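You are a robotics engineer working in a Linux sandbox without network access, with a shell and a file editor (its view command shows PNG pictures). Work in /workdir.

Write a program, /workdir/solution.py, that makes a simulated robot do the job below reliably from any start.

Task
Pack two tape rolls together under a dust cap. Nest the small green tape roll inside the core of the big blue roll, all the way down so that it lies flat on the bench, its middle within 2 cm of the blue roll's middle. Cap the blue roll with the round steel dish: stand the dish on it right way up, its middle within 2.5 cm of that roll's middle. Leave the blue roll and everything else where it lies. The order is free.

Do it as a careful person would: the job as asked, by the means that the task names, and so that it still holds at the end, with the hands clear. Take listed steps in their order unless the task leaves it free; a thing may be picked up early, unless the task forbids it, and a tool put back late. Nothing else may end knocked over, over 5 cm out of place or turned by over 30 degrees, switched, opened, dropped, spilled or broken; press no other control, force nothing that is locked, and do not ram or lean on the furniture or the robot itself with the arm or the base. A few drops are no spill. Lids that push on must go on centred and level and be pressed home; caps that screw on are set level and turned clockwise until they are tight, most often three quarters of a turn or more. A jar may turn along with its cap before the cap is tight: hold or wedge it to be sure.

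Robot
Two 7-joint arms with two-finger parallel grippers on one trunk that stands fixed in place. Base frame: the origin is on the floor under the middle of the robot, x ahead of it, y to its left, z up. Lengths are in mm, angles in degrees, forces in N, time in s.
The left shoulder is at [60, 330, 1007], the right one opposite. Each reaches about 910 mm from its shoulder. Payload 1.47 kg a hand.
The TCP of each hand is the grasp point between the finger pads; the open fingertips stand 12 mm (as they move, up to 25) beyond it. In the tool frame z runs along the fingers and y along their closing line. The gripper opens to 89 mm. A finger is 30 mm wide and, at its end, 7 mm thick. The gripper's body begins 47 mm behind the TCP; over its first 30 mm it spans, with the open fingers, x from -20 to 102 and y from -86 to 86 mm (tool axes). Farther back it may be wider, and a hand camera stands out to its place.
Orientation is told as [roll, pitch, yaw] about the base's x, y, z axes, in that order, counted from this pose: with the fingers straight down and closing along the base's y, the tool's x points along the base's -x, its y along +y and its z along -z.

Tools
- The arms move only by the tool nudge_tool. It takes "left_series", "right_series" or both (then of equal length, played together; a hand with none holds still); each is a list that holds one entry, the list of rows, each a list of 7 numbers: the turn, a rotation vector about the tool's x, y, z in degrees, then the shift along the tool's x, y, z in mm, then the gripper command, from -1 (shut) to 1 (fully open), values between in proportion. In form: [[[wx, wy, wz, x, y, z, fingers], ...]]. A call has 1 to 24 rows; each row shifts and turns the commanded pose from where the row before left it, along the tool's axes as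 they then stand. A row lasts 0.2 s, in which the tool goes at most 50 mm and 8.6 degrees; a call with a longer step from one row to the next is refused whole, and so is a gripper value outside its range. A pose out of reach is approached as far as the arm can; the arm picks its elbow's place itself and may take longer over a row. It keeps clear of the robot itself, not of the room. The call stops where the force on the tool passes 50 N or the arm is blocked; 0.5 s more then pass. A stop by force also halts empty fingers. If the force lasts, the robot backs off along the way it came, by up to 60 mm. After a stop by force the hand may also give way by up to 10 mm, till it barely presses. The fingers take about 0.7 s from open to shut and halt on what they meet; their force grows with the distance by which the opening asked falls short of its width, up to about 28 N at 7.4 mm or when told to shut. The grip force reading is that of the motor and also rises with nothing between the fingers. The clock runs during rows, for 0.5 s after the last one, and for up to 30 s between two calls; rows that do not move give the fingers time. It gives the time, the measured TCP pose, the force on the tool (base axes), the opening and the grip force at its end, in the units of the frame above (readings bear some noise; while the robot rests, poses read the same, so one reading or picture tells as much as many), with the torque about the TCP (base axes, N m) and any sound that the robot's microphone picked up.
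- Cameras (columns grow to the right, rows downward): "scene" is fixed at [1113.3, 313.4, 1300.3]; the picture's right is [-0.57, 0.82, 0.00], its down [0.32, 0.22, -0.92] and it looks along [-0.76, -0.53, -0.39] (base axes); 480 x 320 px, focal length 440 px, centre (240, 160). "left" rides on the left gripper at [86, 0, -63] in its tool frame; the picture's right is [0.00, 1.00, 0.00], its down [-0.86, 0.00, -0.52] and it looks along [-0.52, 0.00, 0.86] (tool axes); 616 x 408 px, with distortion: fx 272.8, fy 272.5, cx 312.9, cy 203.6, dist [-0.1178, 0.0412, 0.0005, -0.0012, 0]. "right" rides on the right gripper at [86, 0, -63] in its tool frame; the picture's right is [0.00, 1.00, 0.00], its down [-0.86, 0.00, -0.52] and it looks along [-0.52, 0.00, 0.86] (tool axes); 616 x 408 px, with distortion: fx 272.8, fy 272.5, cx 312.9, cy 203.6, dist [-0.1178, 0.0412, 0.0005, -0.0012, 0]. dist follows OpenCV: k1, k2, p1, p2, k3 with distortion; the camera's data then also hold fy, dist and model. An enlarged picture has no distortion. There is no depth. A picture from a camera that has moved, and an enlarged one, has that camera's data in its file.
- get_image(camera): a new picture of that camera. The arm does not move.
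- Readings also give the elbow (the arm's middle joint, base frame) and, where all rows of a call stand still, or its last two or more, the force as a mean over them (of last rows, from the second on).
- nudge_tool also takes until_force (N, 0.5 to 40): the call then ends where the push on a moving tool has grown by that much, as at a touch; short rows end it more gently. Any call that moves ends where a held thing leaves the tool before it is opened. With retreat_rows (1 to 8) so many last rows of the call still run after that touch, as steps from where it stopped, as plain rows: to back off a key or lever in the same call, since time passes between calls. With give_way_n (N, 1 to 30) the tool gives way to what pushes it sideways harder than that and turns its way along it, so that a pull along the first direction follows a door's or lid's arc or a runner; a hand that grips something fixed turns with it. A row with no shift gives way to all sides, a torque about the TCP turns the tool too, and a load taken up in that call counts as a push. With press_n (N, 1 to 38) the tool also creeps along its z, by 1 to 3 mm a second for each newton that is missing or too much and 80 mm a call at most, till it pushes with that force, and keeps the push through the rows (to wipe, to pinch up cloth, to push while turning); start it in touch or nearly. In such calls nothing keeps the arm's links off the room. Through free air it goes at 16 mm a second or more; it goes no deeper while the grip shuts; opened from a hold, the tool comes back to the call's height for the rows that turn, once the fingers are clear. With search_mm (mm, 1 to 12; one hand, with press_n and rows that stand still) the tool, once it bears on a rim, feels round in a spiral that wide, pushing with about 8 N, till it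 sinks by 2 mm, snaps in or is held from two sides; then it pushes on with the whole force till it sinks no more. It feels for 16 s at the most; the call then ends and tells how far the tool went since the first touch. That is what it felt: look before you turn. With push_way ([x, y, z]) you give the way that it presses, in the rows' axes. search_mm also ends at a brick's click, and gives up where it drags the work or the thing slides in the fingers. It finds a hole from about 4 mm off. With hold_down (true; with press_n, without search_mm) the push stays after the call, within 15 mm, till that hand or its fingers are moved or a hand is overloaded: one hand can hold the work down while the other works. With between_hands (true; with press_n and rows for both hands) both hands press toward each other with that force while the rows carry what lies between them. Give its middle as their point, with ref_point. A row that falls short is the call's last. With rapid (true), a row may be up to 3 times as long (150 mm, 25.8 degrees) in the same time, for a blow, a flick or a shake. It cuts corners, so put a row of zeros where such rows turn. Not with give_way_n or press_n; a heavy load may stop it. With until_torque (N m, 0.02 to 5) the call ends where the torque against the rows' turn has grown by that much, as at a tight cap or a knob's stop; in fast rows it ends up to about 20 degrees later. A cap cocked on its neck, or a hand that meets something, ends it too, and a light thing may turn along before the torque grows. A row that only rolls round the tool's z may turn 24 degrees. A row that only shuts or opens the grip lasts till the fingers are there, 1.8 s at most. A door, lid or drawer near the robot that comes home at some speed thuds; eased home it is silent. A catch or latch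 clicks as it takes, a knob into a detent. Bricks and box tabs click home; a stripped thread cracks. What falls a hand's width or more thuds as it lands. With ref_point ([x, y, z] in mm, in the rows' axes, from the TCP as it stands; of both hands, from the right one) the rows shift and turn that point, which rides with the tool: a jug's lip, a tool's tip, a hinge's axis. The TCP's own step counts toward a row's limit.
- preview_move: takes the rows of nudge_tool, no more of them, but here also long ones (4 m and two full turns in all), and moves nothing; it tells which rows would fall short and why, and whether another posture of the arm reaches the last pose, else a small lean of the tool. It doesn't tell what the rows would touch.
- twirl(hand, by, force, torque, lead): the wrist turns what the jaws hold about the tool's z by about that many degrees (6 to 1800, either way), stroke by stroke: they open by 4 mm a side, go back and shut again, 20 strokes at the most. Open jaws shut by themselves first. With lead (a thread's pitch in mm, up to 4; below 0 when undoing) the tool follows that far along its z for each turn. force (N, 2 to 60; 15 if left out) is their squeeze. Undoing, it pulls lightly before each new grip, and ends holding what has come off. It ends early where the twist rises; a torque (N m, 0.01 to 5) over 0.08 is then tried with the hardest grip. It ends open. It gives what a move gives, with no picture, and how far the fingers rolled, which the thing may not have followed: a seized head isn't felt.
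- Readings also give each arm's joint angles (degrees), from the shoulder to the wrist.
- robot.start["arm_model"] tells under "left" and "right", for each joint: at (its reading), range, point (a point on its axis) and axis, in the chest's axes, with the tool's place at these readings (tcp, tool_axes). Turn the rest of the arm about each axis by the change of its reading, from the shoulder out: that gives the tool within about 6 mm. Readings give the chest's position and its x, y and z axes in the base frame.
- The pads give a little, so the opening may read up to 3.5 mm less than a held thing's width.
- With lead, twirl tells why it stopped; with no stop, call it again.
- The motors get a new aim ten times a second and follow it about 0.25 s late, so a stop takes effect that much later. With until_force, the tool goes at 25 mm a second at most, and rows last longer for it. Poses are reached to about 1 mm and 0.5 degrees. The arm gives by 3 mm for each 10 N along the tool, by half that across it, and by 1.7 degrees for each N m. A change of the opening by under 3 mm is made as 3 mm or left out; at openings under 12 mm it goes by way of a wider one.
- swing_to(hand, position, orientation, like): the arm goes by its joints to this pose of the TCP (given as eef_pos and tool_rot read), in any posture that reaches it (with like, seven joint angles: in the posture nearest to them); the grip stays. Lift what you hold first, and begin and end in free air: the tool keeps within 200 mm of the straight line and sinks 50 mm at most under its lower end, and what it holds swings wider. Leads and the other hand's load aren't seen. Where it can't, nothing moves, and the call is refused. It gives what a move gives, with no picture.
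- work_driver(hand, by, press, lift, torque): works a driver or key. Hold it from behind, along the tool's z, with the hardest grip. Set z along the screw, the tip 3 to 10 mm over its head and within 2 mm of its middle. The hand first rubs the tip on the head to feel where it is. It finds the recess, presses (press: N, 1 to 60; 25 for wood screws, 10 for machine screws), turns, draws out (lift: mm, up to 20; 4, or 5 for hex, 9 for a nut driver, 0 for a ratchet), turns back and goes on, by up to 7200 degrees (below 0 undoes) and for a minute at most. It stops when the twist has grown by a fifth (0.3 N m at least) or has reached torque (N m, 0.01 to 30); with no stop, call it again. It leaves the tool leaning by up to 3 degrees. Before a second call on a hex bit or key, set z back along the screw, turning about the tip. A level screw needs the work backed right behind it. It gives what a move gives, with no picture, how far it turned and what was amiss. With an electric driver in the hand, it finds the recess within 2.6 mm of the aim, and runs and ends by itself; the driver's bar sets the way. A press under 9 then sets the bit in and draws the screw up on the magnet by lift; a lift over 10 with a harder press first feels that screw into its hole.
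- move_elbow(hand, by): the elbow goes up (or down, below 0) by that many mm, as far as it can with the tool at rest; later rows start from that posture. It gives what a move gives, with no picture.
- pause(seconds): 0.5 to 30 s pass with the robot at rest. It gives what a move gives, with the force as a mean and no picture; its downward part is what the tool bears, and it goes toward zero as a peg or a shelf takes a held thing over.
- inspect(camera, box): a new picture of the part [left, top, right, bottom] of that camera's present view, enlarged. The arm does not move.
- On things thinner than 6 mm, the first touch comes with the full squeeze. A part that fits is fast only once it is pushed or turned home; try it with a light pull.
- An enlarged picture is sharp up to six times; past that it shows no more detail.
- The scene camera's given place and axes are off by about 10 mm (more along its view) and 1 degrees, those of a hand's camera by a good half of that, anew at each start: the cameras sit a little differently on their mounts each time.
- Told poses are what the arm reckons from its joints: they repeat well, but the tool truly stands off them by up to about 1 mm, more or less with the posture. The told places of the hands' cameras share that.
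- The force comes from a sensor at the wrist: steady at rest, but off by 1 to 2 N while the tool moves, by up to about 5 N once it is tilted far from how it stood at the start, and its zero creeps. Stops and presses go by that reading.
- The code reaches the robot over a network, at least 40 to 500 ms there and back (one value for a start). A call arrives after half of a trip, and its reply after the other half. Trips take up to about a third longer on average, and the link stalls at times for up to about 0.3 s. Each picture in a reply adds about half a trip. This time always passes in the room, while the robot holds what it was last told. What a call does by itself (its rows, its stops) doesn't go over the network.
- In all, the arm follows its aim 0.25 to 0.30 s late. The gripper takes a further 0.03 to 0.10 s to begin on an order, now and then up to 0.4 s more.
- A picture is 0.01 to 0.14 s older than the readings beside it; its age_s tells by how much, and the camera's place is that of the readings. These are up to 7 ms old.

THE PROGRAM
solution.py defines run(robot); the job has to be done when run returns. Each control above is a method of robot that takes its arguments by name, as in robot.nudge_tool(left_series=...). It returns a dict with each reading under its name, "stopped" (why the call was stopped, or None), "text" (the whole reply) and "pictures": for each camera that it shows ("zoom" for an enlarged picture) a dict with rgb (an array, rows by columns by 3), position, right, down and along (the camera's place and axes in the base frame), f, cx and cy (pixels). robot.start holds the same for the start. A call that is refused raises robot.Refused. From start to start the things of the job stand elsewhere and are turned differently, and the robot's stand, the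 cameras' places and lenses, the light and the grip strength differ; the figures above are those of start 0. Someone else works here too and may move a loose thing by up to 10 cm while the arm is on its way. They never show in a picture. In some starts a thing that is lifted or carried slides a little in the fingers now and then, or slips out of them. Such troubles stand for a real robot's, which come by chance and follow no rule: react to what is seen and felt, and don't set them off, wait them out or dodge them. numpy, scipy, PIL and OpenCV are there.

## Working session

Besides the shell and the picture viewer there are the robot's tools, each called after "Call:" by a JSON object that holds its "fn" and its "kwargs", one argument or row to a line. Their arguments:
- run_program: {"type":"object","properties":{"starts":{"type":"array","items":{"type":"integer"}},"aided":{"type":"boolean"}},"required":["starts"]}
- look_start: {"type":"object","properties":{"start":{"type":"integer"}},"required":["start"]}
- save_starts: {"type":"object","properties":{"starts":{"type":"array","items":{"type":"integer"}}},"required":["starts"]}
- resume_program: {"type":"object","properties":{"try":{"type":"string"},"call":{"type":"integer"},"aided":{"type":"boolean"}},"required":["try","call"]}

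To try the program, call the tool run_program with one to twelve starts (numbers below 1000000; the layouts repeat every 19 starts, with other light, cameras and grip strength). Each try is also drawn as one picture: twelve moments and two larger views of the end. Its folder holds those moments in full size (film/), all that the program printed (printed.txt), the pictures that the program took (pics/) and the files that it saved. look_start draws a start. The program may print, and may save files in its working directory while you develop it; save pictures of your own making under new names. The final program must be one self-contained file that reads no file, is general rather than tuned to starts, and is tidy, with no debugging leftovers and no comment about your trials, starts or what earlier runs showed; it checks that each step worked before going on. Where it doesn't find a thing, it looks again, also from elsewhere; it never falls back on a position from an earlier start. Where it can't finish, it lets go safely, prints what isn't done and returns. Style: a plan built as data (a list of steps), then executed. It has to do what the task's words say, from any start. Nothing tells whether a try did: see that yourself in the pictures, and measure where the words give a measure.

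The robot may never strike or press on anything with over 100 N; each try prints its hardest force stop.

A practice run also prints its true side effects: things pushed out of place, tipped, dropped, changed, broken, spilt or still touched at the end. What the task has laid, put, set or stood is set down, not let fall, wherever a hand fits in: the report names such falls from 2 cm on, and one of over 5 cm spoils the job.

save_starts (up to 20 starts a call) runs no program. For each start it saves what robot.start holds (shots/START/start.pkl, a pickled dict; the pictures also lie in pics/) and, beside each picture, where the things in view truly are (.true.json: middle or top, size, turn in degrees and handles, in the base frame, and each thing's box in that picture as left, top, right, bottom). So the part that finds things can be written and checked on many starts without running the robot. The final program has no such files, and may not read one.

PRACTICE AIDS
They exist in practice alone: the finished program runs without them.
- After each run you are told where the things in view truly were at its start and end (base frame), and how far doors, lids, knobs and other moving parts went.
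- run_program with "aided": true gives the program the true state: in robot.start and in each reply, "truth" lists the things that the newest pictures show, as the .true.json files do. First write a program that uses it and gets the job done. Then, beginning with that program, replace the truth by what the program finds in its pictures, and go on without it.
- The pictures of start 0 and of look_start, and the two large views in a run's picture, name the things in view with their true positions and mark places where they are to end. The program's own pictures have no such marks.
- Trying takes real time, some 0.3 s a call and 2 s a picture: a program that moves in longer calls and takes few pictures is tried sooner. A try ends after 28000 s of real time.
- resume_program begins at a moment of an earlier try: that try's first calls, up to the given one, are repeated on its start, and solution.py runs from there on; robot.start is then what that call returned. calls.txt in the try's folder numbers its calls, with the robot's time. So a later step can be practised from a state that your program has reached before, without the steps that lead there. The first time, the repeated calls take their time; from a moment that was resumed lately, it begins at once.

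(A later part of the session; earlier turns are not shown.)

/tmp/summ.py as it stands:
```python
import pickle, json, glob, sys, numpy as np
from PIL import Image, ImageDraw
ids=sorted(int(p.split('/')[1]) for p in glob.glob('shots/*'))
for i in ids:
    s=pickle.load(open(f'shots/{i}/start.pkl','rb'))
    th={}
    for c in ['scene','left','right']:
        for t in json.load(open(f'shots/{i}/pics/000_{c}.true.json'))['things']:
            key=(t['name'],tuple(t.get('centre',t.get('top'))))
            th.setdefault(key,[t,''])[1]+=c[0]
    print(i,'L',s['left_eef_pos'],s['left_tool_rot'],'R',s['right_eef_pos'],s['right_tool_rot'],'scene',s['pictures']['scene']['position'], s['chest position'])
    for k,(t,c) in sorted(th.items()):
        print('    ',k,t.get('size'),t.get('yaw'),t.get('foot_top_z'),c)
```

Call:
{"fn": "run_program", "kwargs": {
  "starts": [41,44,46,48],
  "aided": true
}}

```text
start 41: the program ran to its end; ended at 204 s after 139 calls; force stops 0; side effects: none; picture: runs/026_start41/film.png
truly, at the start (base frame, mm): insulating tape middle [664.0, -39.0, 869.0], turned -6.0 degrees; bench front top [570.0, 175.0, 860.0], turned -90.0 degrees; parts dish middle [547.0, 256.0, 881.0], turned 11.0 degrees; masking tape middle [486.0, 38.0, 872.0], turned -90.0 degrees; vice jaw middle [449.0, -880.0, 930.0], slid to 0.0 (shut 0.0, open 80.0); vice screw bar middle [375.0, -880.0, 906.0], turned to 0.0 degrees (shut 0.0, open -200.0); bench scale tare button middle [739.0, -620.0, 879.0], slid to -0.0 (shut 0.0, open 2.0)
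truly, at the end (base frame, mm): bench front top [570.0, 175.0, 860.0], turned -90.0 degrees; parts dish middle [484.0, 30.0, 906.0], turned 22.0 degrees; masking tape middle [485.0, 31.0, 872.0], turned -87.0 degrees; insulating tape middle [610.0, -200.0, 869.0], turned -90.0 degrees
truly, parts that move: vice jaw slides from 0 (shut) to 80 (open) mm: 0 at the start, 0 to 0 on the way, 0 at the end; vice screw bar turns from 0 (shut) to -200 (open) degrees: 0 at the start, 0 to 0 on the way, 0 at the end; bench scale tare button slides from 0 (shut) to 2 (open) mm: -0 at the start, -0 to -0 on the way, -0 at the end; transmitter switch turns from -12 (shut) to 12 (open) degrees: -12 at the start, -12 to -12 on the way, -12 at the end; flap lever turns from -25 (shut) to 25 (open) degrees: -25 at the start, -25 to -25 on the way, -25 at the end; aileron trim knob turns from -90 (shut) to 90 (open) degrees: -0 at the start, -0 to -0 on the way, -0 at the end; aileron stick turns from 0 (shut) to 25 (open) degrees: 0 at the start, 0 to 0 on the way, 0 at the end; servo horn turns from -62 (shut) to 62 (open) degrees: 20 at the start, 20 to 20 on the way, 20 at the end
Setback: the green roll has been moved.
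Setback: the move was stopped: stopped in row 8 (left hand): the held 
Setback: the dish has slid in the fingers.

start 44: the program ran to its end; ended at 272 s after 264 calls; force stops 0; side effects: none; picture: runs/026_start44/film.png
truly, at the start (base frame, mm): insulating tape middle [559.0, -114.0, 869.0], turned 25.0 degrees; bench front top [620.0, 175.0, 860.0], turned -90.0 degrees; parts dish middle [593.0, 388.0, 881.0], turned -70.0 degrees; masking tape middle [531.0, 31.0, 872.0], turned -90.0 degrees; insulating tape middle [660.0, -133.0, 869.0], turned -90.0 degrees
truly, at the end (base frame, mm): bench front top [620.0, 175.0, 860.0], turned -90.0 degrees; parts dish middle [512.0, 0.0, 906.0], turned -82.0 degrees; masking tape middle [512.0, 0.0, 872.0], turned -104.0 degrees
truly, parts that move: transmitter switch turns from -12 (shut) to 12 (open) degrees: -12 at the start, -12 to -12 on the way, -12 at the end; aileron trim knob turns from -90 (shut) to 90 (open) degrees: -0 at the start, -0 to -0 on the way, -0 at the end; flap lever turns from -25 (shut) to 25 (open) degrees: -25 at the start, -25 to -25 on the way, -25 at the end; aileron stick turns from 0 (shut) to 25 (open) degrees: 0 at the start, 0 to 0 on the way, 0 at the end; tester switch turns from -12 (shut) to 12 (open) degrees: -12 at the start, -12 to -12 on the way, -12 at the end; servo horn turns from -62 (shut) to 62 (open) degrees: 20 at the start, 20 to 20 on the way, 20 at the end; tester knob turns from -120 (shut) to 120 (open) degrees: -0 at the start, -0 to -0 on the way, -0 at the end; tweezers prong turns from 0 (shut) to 5 (open) degrees: -0 at the start, -0 to -0 on the way, -0 at the end
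Setback: the dish has been moved.
Setback: the dish has slid in the fingers.
Setback: the dish has slid in the fingers.
Setback: the blue roll does not show where it should.
Setback: the blue roll does not show where it should.
Setback: the blue roll does not show where it should.

start 46: the program ran to its end; ended at 260 s after 241 calls; force stops 0; side effects: none; picture: runs/026_start46/film.png
truly, at the start (base frame, mm): insulating tape middle [538.0, -252.0, 869.0], turned 103.0 degrees; bench front top [520.0, 175.0, 860.0], turned -90.0 degrees; parts dish middle [509.0, 141.0, 881.0], turned -64.0 degrees; masking tape middle [446.0, -71.0, 872.0], turned -90.0 degrees; insulating tape middle [452.0, -300.0, 869.0], turned -90.0 degrees
truly, at the end (base frame, mm): bench front top [520.0, 175.0, 860.0], turned -90.0 degrees; parts dish middle [448.0, -85.0, 906.0], turned -100.0 degrees; masking tape middle [449.0, -86.0, 872.0], turned -92.0 degrees; insulating tape middle [452.0, -300.0, 869.0], turned -90.0 degrees; bench scale tare button middle [689.0, -620.0, 879.0], slid to -0.0 (shut 0.0, open 2.0); servo horn middle [719.0, -361.0, 901.0], turned to 20.0 degrees (shut -62.0, open 62.0); test servo lead middle [714.0, -431.0, 861.0]; black test servo middle [715.0, -350.0, 879.0], turned -90.0 degrees; vice jaw middle [400.0, -880.0, 930.0], slid to 0.0 (shut 0.0, open 80.0)
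truly, parts that move: aileron trim knob turns from -90 (shut) to 90 (open) degrees: -0 at the start, -0 to -0 on the way, -0 at the end; servo horn turns from -62 (shut) to 62 (open) degrees: 20 at the start, 20 to 20 on the way, 20 at the end; transmitter switch turns from -12 (shut) to 12 (open) degrees: -12 at the start, -12 to -12 on the way, -12 at the end; aileron stick turns from 0 (shut) to 25 (open) degrees: 0 at the start, 0 to 0 on the way, 0 at the end; flap lever turns from -25 (shut) to 25 (open) degrees: -25 at the start, -25 to -25 on the way, -25 at the end; tester switch turns from -12 (shut) to 12 (open) degrees: -12 at the start, -12 to -12 on the way, -12 at the end; tester knob turns from -120 (shut) to 120 (open) degrees: -0 at the start, -0 to -0 on the way, -0 at the end; vice jaw slides from 0 (shut) to 80 (open) mm: 0 at the start, 0 to 0 on the way, 0 at the end
Setback: the green roll has slid in the fingers.
Setback: the move was stopped: stopped in row 3 (right hand): the held
Setback: the dish is not held.
Setback: the dish has slid in the fingers.
Setback: the dish has slid in the fingers.
Setback: the dish is not held.
Setback: the dish has slid in the fingers.

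start 48: the program ran to its end; ended at 199 s after 184 calls; force stops 0; side effects: none; picture: runs/026_start48/film.png
truly, at the start (base frame, mm): insulating tape middle [561.0, -147.0, 869.0], turned -90.0 degrees; bench front top [520.0, 175.0, 860.0], turned -90.0 degrees; parts dish middle [536.0, 78.0, 881.0], turned 129.0 degrees; masking tape middle [430.0, -104.0, 872.0], turned -90.0 degrees; insulating tape middle [560.0, -332.0, 869.0], turned -90.0 degrees; servo horn middle [719.0, -362.0, 901.0], turned to 20.0 degrees (shut -62.0, open 62.0); aileron trim knob middle [732.0, -205.0, 910.0], turned to -0.0 degrees (shut -90.0, open 90.0); black test servo middle [715.0, -350.0, 879.0], turned -90.0 degrees; transmitter switch middle [729.0, -95.0, 905.0], turned to -12.0 degrees (shut -12.0, open 12.0)
truly, at the end (base frame, mm): bench front top [520.0, 175.0, 860.0], turned -90.0 degrees; parts dish middle [417.0, -126.0, 906.0], turned 124.0 degrees; masking tape middle [418.0, -126.0, 872.0], turned -95.0 degrees; insulating tape middle [560.0, -332.0, 869.0], turned -90.0 degrees; bench scale tare button middle [689.0, -620.0, 879.0], slid to -0.0 (shut 0.0, open 2.0); servo horn middle [719.0, -362.0, 901.0], turned to 20.0 degrees (shut -62.0, open 62.0); test servo lead middle [714.0, -432.0, 861.0]; black test servo middle [715.0, -350.0, 879.0], turned -90.0 degrees; vice jaw middle [399.0, -880.0, 930.0], slid to 0.0 (shut 0.0, open 80.0)
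truly, parts that move: servo horn turns from -62 (shut) to 62 (open) degrees: 20 at the start, 20 to 20 on the way, 20 at the end; aileron trim knob turns from -90 (shut) to 90 (open) degrees: -0 at the start, -0 to -0 on the way, -0 at the end; transmitter switch turns from -12 (shut) to 12 (open) degrees: -12 at the start, -12 to -12 on the way, -12 at the end; flap lever turns from -25 (shut) to 25 (open) degrees: -25 at the start, -25 to -25 on the way, -25 at the end; aileron stick turns from 0 (shut) to 25 (open) degrees: 0 at the start, 0 to 0 on the way, 0 at the end; tester switch turns from -12 (shut) to 12 (open) degrees: -12 at the start, -12 to -12 on the way, -12 at the end; tester knob turns from -120 (shut) to 120 (open) degrees: -0 at the start, -0 to -0 on the way, -0 at the end; vice jaw slides from 0 (shut) to 80 (open) mm: 0 at the start, 0 to 0 on the way, 0 at the end
Setback: the dish has slid in the fingers.
Setback: the dish is not held.
Setback: the blue roll does not show where it should.
Setback: the blue roll does not show where it should.
```

```bash
cd /workdir; ls; ls dev src; python3 dev/summ.py 026; wc -l src/*
```

```text
dev
pics
runs
shots
solution.py
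src
start0
dev:
build.sh
data.py
ev1.py
ev2.py
ev3.py
exp.py
exp_drop.py
exp_lean.py
exp_slide.py
harness.py
head.py
holdstats.py
kin.py
lib.py
lib0.py
meas.py
moved.py
off1.py
off2.py
plain.py
pp.py
sh_edges.py
show2.py
src_across
src_wall
summ.py
t1.py
t2.py
t3.py
t4.py
t5.py
t6.py
v1.py
v2.py
view.sh
wall.py

src:
a_head.py
b_vision.py
c_rig.py
d_world.py
e_job.py
  41 g 0mm z869 s 1mm z906 bmove 7 F4 rg b60.9 !Setback: the green roll has been mov lg b59.8 >60.1 !Setback: the move was stopped: stopp lg b60.1 >60.1 gdrop17 rd b60.1 !Setback: the dish has slid in the fi ld b60.1 ca/6 slow0/1
  44 g 4mm z869 s 0mm z906 bmove 36 F3 rg b60.5 >60.6 gdrop18 ld b60.6 !Setback: the dish has been moved. ld b60.6 ca/3 !Setback: the dish has slid in the fi ld b60.6 ca/6 !Setback: the dish has slid in the fi ld b60.6 !Setback: the blue roll does not show ld b60.6 !Setback: the blue roll does not show ld b60.6 !Setback: the blue roll does not show ld b60.6 slow0
  46 g 1mm z869 s 1mm z906 bmove 15 F4 rg b60.6 >60.5 !Setback: the green roll has slid in  rg b60.5 >60.5 !Setback: the move was stopped: stopp rg b60.5 >60.5 gdrop17 ld b60.5 li/19 !Setback: the dish is not held. ld b60.5 ca/5 !Setback: the dish has slid in the fi rd b60.5 ca/3 !Setback: the dish has slid in the fi ld b60.5 ca/10 !Setback: the dish is not held. ld b60.5 li/3 ca/3 ca/3 ca/3 !Setback: the dish has slid in the fi ld b60.5 slow0/1
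  48 g 1mm z869 s 1mm z906 bmove 25 F3 rg b60.5 >60.5 gdrop17 ld b60.5 ca/7 !Setback: the dish has slid in the fi ld b60.5 ca/10 !Setback: the dish is not held. ld b60.5 ca/8 !Setback: the blue roll does not show rd b60.5 !Setback: the blue roll does not show ld b60.5 slow0
  144 src/a_head.py
  239 src/b_vision.py
  209 src/c_rig.py
  335 src/d_world.py
  430 src/e_job.py
 1357 total
```

```bash
cd /workdir; cat src/a_head.py src/b_vision.py
```

```text
"""Nest the green tape roll in the blue one and cap the blue roll with the steel dish.

The program looks at the bench, writes a plan (a list of steps) for what is still
to do and executes it. Each step checks its own result; when one fails, the hand
lets go safely and a new plan is made from a fresh look.
Lengths are in mm, angles in degrees, forces in N.
"""
import itertools
import math
from collections.abc import Callable
from contextlib import suppress
from dataclasses import dataclass, field, replace

import cv2
import numpy as np
from scipy.ndimage import map_coordinates, maximum_filter
from scipy.optimize import least_squares
from scipy.spatial.transform import Rotation

UP = np.array([0.0, 0.0, 1.0])
TOOL_DOWN = np.diag([-1.0, 1.0, -1.0])
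HANDS = ("left", "right")
SIDES = {"left": 1.0, "right": -1.0}


@dataclass(frozen=True)
class Kind:
    """The shape and colour of a round thing.

    Core is the radius where its colour ends inside. A mirroring side shows no colour of its own.
    """
    name: str
    colour: str
    radius: float
    foot_radius: float
    height: float
    core: float = 0.0
    mirrors: bool = False


GREEN = Kind("green roll", "green", radius=31.0, foot_radius=31.0, height=19.0, core=20.4)
BLUE = Kind("blue roll", "blue", radius=56.0, foot_radius=56.0, height=25.0, core=41.1)
DISH = Kind("dish", "steel", radius=75.0, foot_radius=42.0, height=41.5, mirrors=True)

FULL_OPENING = 88.8
FINGER_HALF_WIDTH = 15.0
FINGER_THICKNESS = 7.0
# A rib runs along each finger's back; it begins this far behind the tip and makes the finger this thick.
RIB_START = 8.0
RIB_THICKNESS = 13.0


# ---------------------------------------------------------------- geometry

def norm(vector):
    return float(np.linalg.norm(vector))


def unit(vector):
    return np.asarray(vector, float) / norm(vector)


def turn(axis, degrees):
    return Rotation.from_euler(axis, degrees, degrees=True).as_matrix()


def upright_to(axis):
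    """The smallest rotation that takes the vertical to the given axis."""
    return Rotation.align_vectors([axis], [UP])[0].as_matrix()


def circle(count):
    angles = np.linspace(0.0, 2.0 * math.pi, count, endpoint=False)
    return np.column_stack([np.cos(angles), np.sin(angles)])


DIRECTIONS = circle(72)


def tip_reach(opening):
    """How far the fingertips stand beyond the TCP; they swing forward on their links as they close."""
    link, open_offset = 55.0, 35.5
    offset = open_offset - (FULL_OPENING - opening) / 2.0
    return 12.0 + math.sqrt(link ** 2 - offset ** 2) - math.sqrt(link ** 2 - open_offset ** 2)


@dataclass
class Pose:
    position: np.ndarray
    axes: np.ndarray

    def to_base(self, points):
        return np.asarray(points) @ self.axes.T + self.position

    def from_base(self, points):
        return (np.asarray(points) - self.position) @ self.axes

    def shifted(self, shift):
        return Pose(self.position + shift, self.axes)


@dataclass
class Thing:
    """A round thing somewhere: the middle of its top face, its axis, and how it was seen (how well, from how far)."""
    kind: Kind
    top: np.ndarray
    axis: np.ndarray = field(default_factory=UP.copy)
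    support: float = 0.0
    distance: float = 0.0

    @property
    def foot(self):
        return self.top - self.kind.height * self.axis

    @property
    def middle(self):
        return self.top - self.kind.height / 2.0 * self.axis

    @property
    def tilt(self):
        return math.degrees(math.acos(min(1.0, self.axis[2])))

    @property
    def lowest(self):
        return self.foot[2] - self.kind.foot_radius * norm(self.axis[:2])

    @property
    def highest(self):
        return self.top[2] + self.kind.radius * norm(self.axis[:2])

    def ring(self, radius, depth=0.0):
        first = unit(np.cross(self.axis, (0.0, 1.0, 0.0) if abs(self.axis[1]) < 0.9 else (1.0, 0.0, 0.0)))
        return self.top - depth * self.axis + radius * DIRECTIONS @ np.array([first, np.cross(self.axis, first)])

    def offset_from(self, other):
        return norm((self.middle - other.middle)[:2])

    def shift_from(self, other):
        """About how far its rim lies from where it did in the other sighting."""
        return math.hypot(norm(self.top - other.top), self.kind.radius * norm(self.axis - other.axis))


def levelled(thing):
    return replace(thing, top=thing.middle + thing.kind.height / 2.0 * UP, axis=UP)


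# ---------------------------------------------------------------- vision

BENCH_HUE = np.array([0.29, -0.35])


class View:
    """One picture, its camera, and the colour edges in it.

    Image points are kept as ideal pixels: undistorted and counted from the picture's centre.
    """

    def __init__(self, picture, camera_shift=0.0):
        self.position = np.asarray(picture["position"], float) + camera_shift
        self.axes = np.array([picture["right"], picture["down"], picture["along"]], float).T
        self.focal = float(picture["f"])
        self.matrix = np.array([[self.focal, 0.0, picture["cx"] - 0.5],
                                [0.0, picture.get("fy", self.focal), picture["cy"] - 0.5],
                                [0.0, 0.0, 1.0]])
        self.distortion = np.asarray(picture.get("dist", np.zeros(5)), float)
        rgb = self._balanced(cv2.GaussianBlur(picture["rgb"].astype(np.float32), (0, 0), 0.8))
        red, green, blue = rgb.transpose(2, 0, 1)
        total = red + green + blue + 30.0
        self.brightness = total / 3.0 - 10.0
        self.warmth = (red - blue) / total
        self.warm = (self.warmth > 0.05) & (red > green)
        self.scores = {
            "green": (green - np.maximum(red, blue)) / total - 0.03,
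            "blue": (blue - np.maximum(red, green)) / total - 0.04,
            "steel": 0.085 - np.abs(self.warmth - 0.025),
        }
        logs = np.log(rgb + 4.0)
        self.wood = np.abs(logs[..., [0, 2]] - logs[..., [1]] - BENCH_HUE).max(axis=2) < 0.17
        self._edges = {}

    @staticmethod
    def _balanced(rgb):
        """Takes out the colour cast, going by the wood of the bench."""
        logs = np.log(rgb[::4, ::4].reshape(-1, 3) + 4.0)
        hue = logs[:, [0, 2]] - logs[:, [1]]
        wood = (np.abs(hue - BENCH_HUE).max(axis=1) < 0.2) & (logs[:, 1] > math.log(45.0))
        if wood.sum() < 300:
            return rgb
        red, blue = np.exp(BENCH_HUE - np.median(hue[wood], axis=0))
        return rgb * np.array([red, 1.0, blue], np.float32)

    def project(self, points):
        local = (points - self.position) @ self.axes
        return self.focal * local[..., :2] / np.maximum(local[..., 2:], 1.0)

    def to_pixels(self, ideal):
        x, y = ideal[..., 0] / self.focal, ideal[..., 1] / self.focal
        k1, k2, p1, p2, k3 = self.distortion
        r2 = x * x + y * y
        radial = 1.0 + r2 * (k1 + r2 * (k2 + r2 * k3))
        bent = np.stack([x * radial + 2.0 * p1 * x * y + p2 * (r2 + 2.0 * x * x),
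                         y * radial + 2.0 * p2 * x * y + p1 * (r2 + 2.0 * y * y)], axis=-1)
        return bent * np.diag(self.matrix)[:2] + self.matrix[:2, 2]

    def to_ideal(self, pixels):
        if not len(pixels):
            return np.zeros((0, 2))
        points = np.asarray(pixels, float).reshape(-1, 1, 2)
        return self.focal * cv2.undistortPoints(points, self.matrix, self.distortion)[:, 0]

    def rays(self, ideal):
        return np.column_stack([ideal / self.focal, np.ones(len(ideal))]) @ self.axes.T

    def on_plane(self, ideal, height):
        rays = self.rays(ideal)
        return self.position + rays * ((height - self.position[2]) / np.minimum(rays[:, 2:], -1e-3))

    @staticmethod
    def sample(image, pixels, outside=0.0):
        return map_coordinates(image.astype(np.float32), [pixels[..., 1], pixels[..., 0]], order=1, cval=outside)

    def edges(self, colour):
        """Points and outward normals where that colour borders on wood or cardboard."""
        if colour not in self._edges:
            score = self.scores[colour]
            down, across = np.gradient(cv2.GaussianBlur(score, (0, 0), 0.8))
            steepness = np.hypot(across, down)
            rise_down, rise_across = np.gradient(steepness)
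            crest = rise_across * across + rise_down * down
            crossings = []
            for step, first, second in (((1, 0), crest[:, :-1], crest[:, 1:]), ((0, 1), crest[:-1], crest[1:])):
                rows, columns = np.nonzero((first * second < 0.0) & (steepness[:len(first), :first.shape[1]] > 0.008))
                share = first[rows, columns] / (first[rows, columns] - second[rows, columns])
                crossings.append(np.column_stack([columns, rows]) + share[:, None] * step)
            pixels = np.vstack(crossings)
            normals = -np.column_stack([self.sample(across, pixels), self.sample(down, pixels)])
            normals /= np.linalg.norm(normals, axis=1, keepdims=True) + 1e-9
            inside, outside = (self.sample(score, pixels + reach * normals) for reach in (-2.5, 2.5))
            keep = ((inside > 0.02) & (outside < 0.0) & (inside - outside > 0.04)
                    & (self.sample(self.warm, pixels + 2.5 * normals) > 0.5))
            points = self.to_ideal(pixels[keep])
            self._edges[colour] = points, self.to_ideal(pixels[keep] + normals[keep]) - points
        return self._edges[colour]


def likeness(first, second, outline):
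    """How alike two pictures of one camera are within an outline (pixels), from -1 to 1; the dark fingers are left out."""
    inside = cv2.fillPoly(np.zeros(first.brightness.shape, np.uint8), [outline.astype(np.int32)], 1) > 0
    inside &= cv2.erode(first.brightness, np.ones((9, 9))) > 45.0
    if inside.sum() < 2000:
        return 0.0
    patterns = []
    for view in (first, second):
        fine, coarse = (cv2.GaussianBlur(np.log(view.brightness + 20.0), (0, 0), blur) for blur in (1.0, 4.0))
        patterns.append(np.tanh((fine - coarse) / 0.04)[inside])
    return float(np.corrcoef(*patterns)[0, 1])


def outside_of(outline, points):
    """Signed distance of points from a convex outline, and the index of the direction it is taken in."""
    gaps = points @ DIRECTIONS.T - (outline @ DIRECTIONS.T).max(axis=0)
    return gaps.max(axis=1), gaps.argmax(axis=1)


def edge_gaps(view, thing, points):
    """Signed distance of points from the thing's coloured region, with the side of it that they are nearest to.

    Sides 0 to 71 go round the outline, sides 72 to 143 round the core.
    """
    kind = thing.kind
    outline = np.vstack([thing.ring(kind.radius, depth) for depth in ((0.0,) if kind.mirrors else (0.0, kind.height))])
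    gap, side = outside_of(view.project(outline), points)
    if not kind.core:
        return gap, side
    facing = (view.position - thing.top) @ thing.axis > 0.0
    core_gap, core_side = outside_of(view.project(thing.ring(kind.core, 0.0 if facing else kind.height)), points)
    at_core = -core_gap > gap
    return np.where(at_core, -core_gap, gap), np.where(at_core, core_side + len(DIRECTIONS), side)


def matching_edges(view, thing, gate, agreement=0.75):
    """The edge points within the gate (pixels) of the thing's contours that face the right way."""
    points, normals = view.edges(thing.kind.colour)
    gaps, sides = edge_gaps(view, thing, points)
    expected = np.vstack([DIRECTIONS, -DIRECTIONS])[sides]
    near = (np.abs(gaps) < gate) & ((expected * normals).sum(axis=1) > agreement * np.linalg.norm(normals, axis=1))
    return points[near], sides[near]


SLIDE, LEVEL, FREE = 2, 4, 6


def fit_thing(view, seed, freedom=LEVEL):
    """Moves the seed until its contours lie on the picture's edges.

    SLIDE keeps its height and tilt, LEVEL only its tilt, FREE neither.
    The result's support is the share of its contours that the picture bears out.
    """
    kind, frame = seed.kind, upright_to(seed.axis)
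    per_mm = view.focal / norm(seed.top - view.position)

    def unpack(values):
        """The thing, and by how many pixels blur has spread its colour (only a roll's two contours tell)."""
        values = np.pad(values, (0, FREE - freedom))
        axis = frame @ unit([*values[4:] / kind.radius, 1.0])
        return Thing(kind, seed.top + values[:3], axis), 1.5 * math.tanh(values[3]) * bool(kind.core)

    def misfit(values, points):
        thing, spread = unpack(values)
        return np.append(edge_gaps(view, thing, points)[0] - spread, values[3:4])

    values = np.zeros(freedom)
    for gate in (9.0 * per_mm, 4.0 * per_mm, 2.0 * per_mm):
        points = matching_edges(view, unpack(values)[0], max(gate, 2.0))[0]
        if len(points) < 12:
            return unpack(values)[0]
        values = least_squares(misfit, values, args=(points[::len(points) // 250 + 1],), loss="cauchy",
                               f_scale=max(gate / 3.0, 0.7), max_nfev=20, xtol=1e-3, ftol=1e-4).x
    thing, spread = unpack(values)
    if kind.core and thing.axis[2] < 0.0:
        thing = Thing(kind, thing.foot, -thing.axis)
    sides = matching_edges(view, thing, max(0.8 * per_mm, 0.8) + abs(spread), agreement=0.98)[1]
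    thing.distance = norm(thing.top - view.position)
    thing.support = len(np.unique(sides // 2)) / (len(DIRECTIONS) / (1.0 if kind.core else 2.0))
    return thing


def tilted_seeds(thing, tilts):
    """The thing tipped about its middle by each of the tilts, in six directions."""
    frame = upright_to(thing.axis)
    axes = [frame @ turn("z", heading) @ turn("x", tilt) @ UP for tilt in tilts for heading in range(0, 360, 60)]
    return [Thing(thing.kind, thing.middle + thing.kind.height / 2.0 * axis, axis) for axis in axes]


def level_seeds(view, kind, top_height, count=3, cell=3.0):
    """Likely places of a level thing whose top is at that height: its edges vote for its middle."""
    points, normals = view.edges(kind.colour)
    along = normals @ [[0.0, 1.0], [-1.0, 0.0]]
    spots = view.on_plane(points, top_height)[:, :2]
    outward = (view.on_plane(points + along, top_height)[:, :2] - spots) @ [[0.0, 1.0], [-1.0, 0.0]]
    outward *= np.sign(((view.on_plane(points + normals, top_height)[:, :2] - spots) * outward).sum(axis=1))[:, None]
    length = np.linalg.norm(outward, axis=1)
    outward /= length[:, None] + 1e-9
    votes = np.vstack([spots - kind.radius * outward] + [spots + kind.core * outward] * bool(kind.core))
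    weights = np.resize(np.minimum(length, 4.0), len(votes))
    limits = (np.arange(150.0, 1000.0, cell), np.arange(-1000.0, 1000.0, cell))
    tally = cv2.GaussianBlur(np.histogram2d(*votes.T, bins=limits, weights=weights)[0], (0, 0), 0.05 * kind.radius / cell + 0.7)
    peaks = np.argwhere((tally == maximum_filter(tally, 9)) & (tally > 0.3 * tally.max()))
    peaks = sorted(peaks, key=lambda peak: -tally[tuple(peak)])[:count]
    return [Thing(kind, np.array([limits[0][i] + cell / 2.0, limits[1][j] + cell / 2.0, top_height])) for i, j in peaks]


def fingertip_contour(opening):
    """Point pairs along the fingertips' contours as the hand's camera sees them (tool frame), dark side first."""
    rounded_off = 1.3
    half, tip = FINGER_HALF_WIDTH, tip_reach(opening) - rounded_off
    pad, back = opening / 2.0, opening / 2.0 + FINGER_THICKNESS
    strokes = (((half, back, tip - 15.0), (half, back, tip - 1.0), (0.0, 1.0, 0.0), 10),
               ((half, back - 0.7, tip), (half, pad + 2.5, tip), (0.0, 0.0, 1.0), 8),
               ((half - 3.0, pad, tip), (3.0 - half, pad, tip), (0.0, -1.0, 0.0), 12),
               ((-half, pad, tip - 3.0), (-half, pad, tip - 22.0), (0.0, -1.0, 0.0), 8))
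    points = np.vstack([np.linspace(first, last, count) for first, last, _, count in strokes])
    outward = np.vstack([np.tile(way, (count, 1)) for _, _, way, count in strokes])
    pairs = np.stack([points - 0.7 * outward, points + 0.7 * outward])
    return np.concatenate([pairs, pairs * (1.0, -1.0, 1.0)], axis=1)


def camera_mount_error(shots):
    """How far a hand's camera sits off its told place (tool frame), from where its fingertips show.

    Each shot is a view, the tool's pose and the opening.
    """
    best = np.zeros(3)
    for span, step in ((13.5, 1.5), (1.5, 0.25)):
        offsets = best + np.array(list(itertools.product(np.arange(-span, span + step / 2.0, step), repeat=3)))
        contrast = np.zeros(len(offsets))
        for view, tool, opening in shots:
            contour = fingertip_contour(opening)[:, None] - offsets[None, :, None]
            darkness = 1.0 / (1.0 + (view.brightness / 70.0) ** 2)
            inner, outer = view.sample(darkness, view.to_pixels(view.project(tool.to_base(contour))))
            contrast += np.sqrt(np.maximum(inner - outer, 0.0) + 0.02).sum(axis=1)
        best = offsets[contrast.argmax()]
    return best
```

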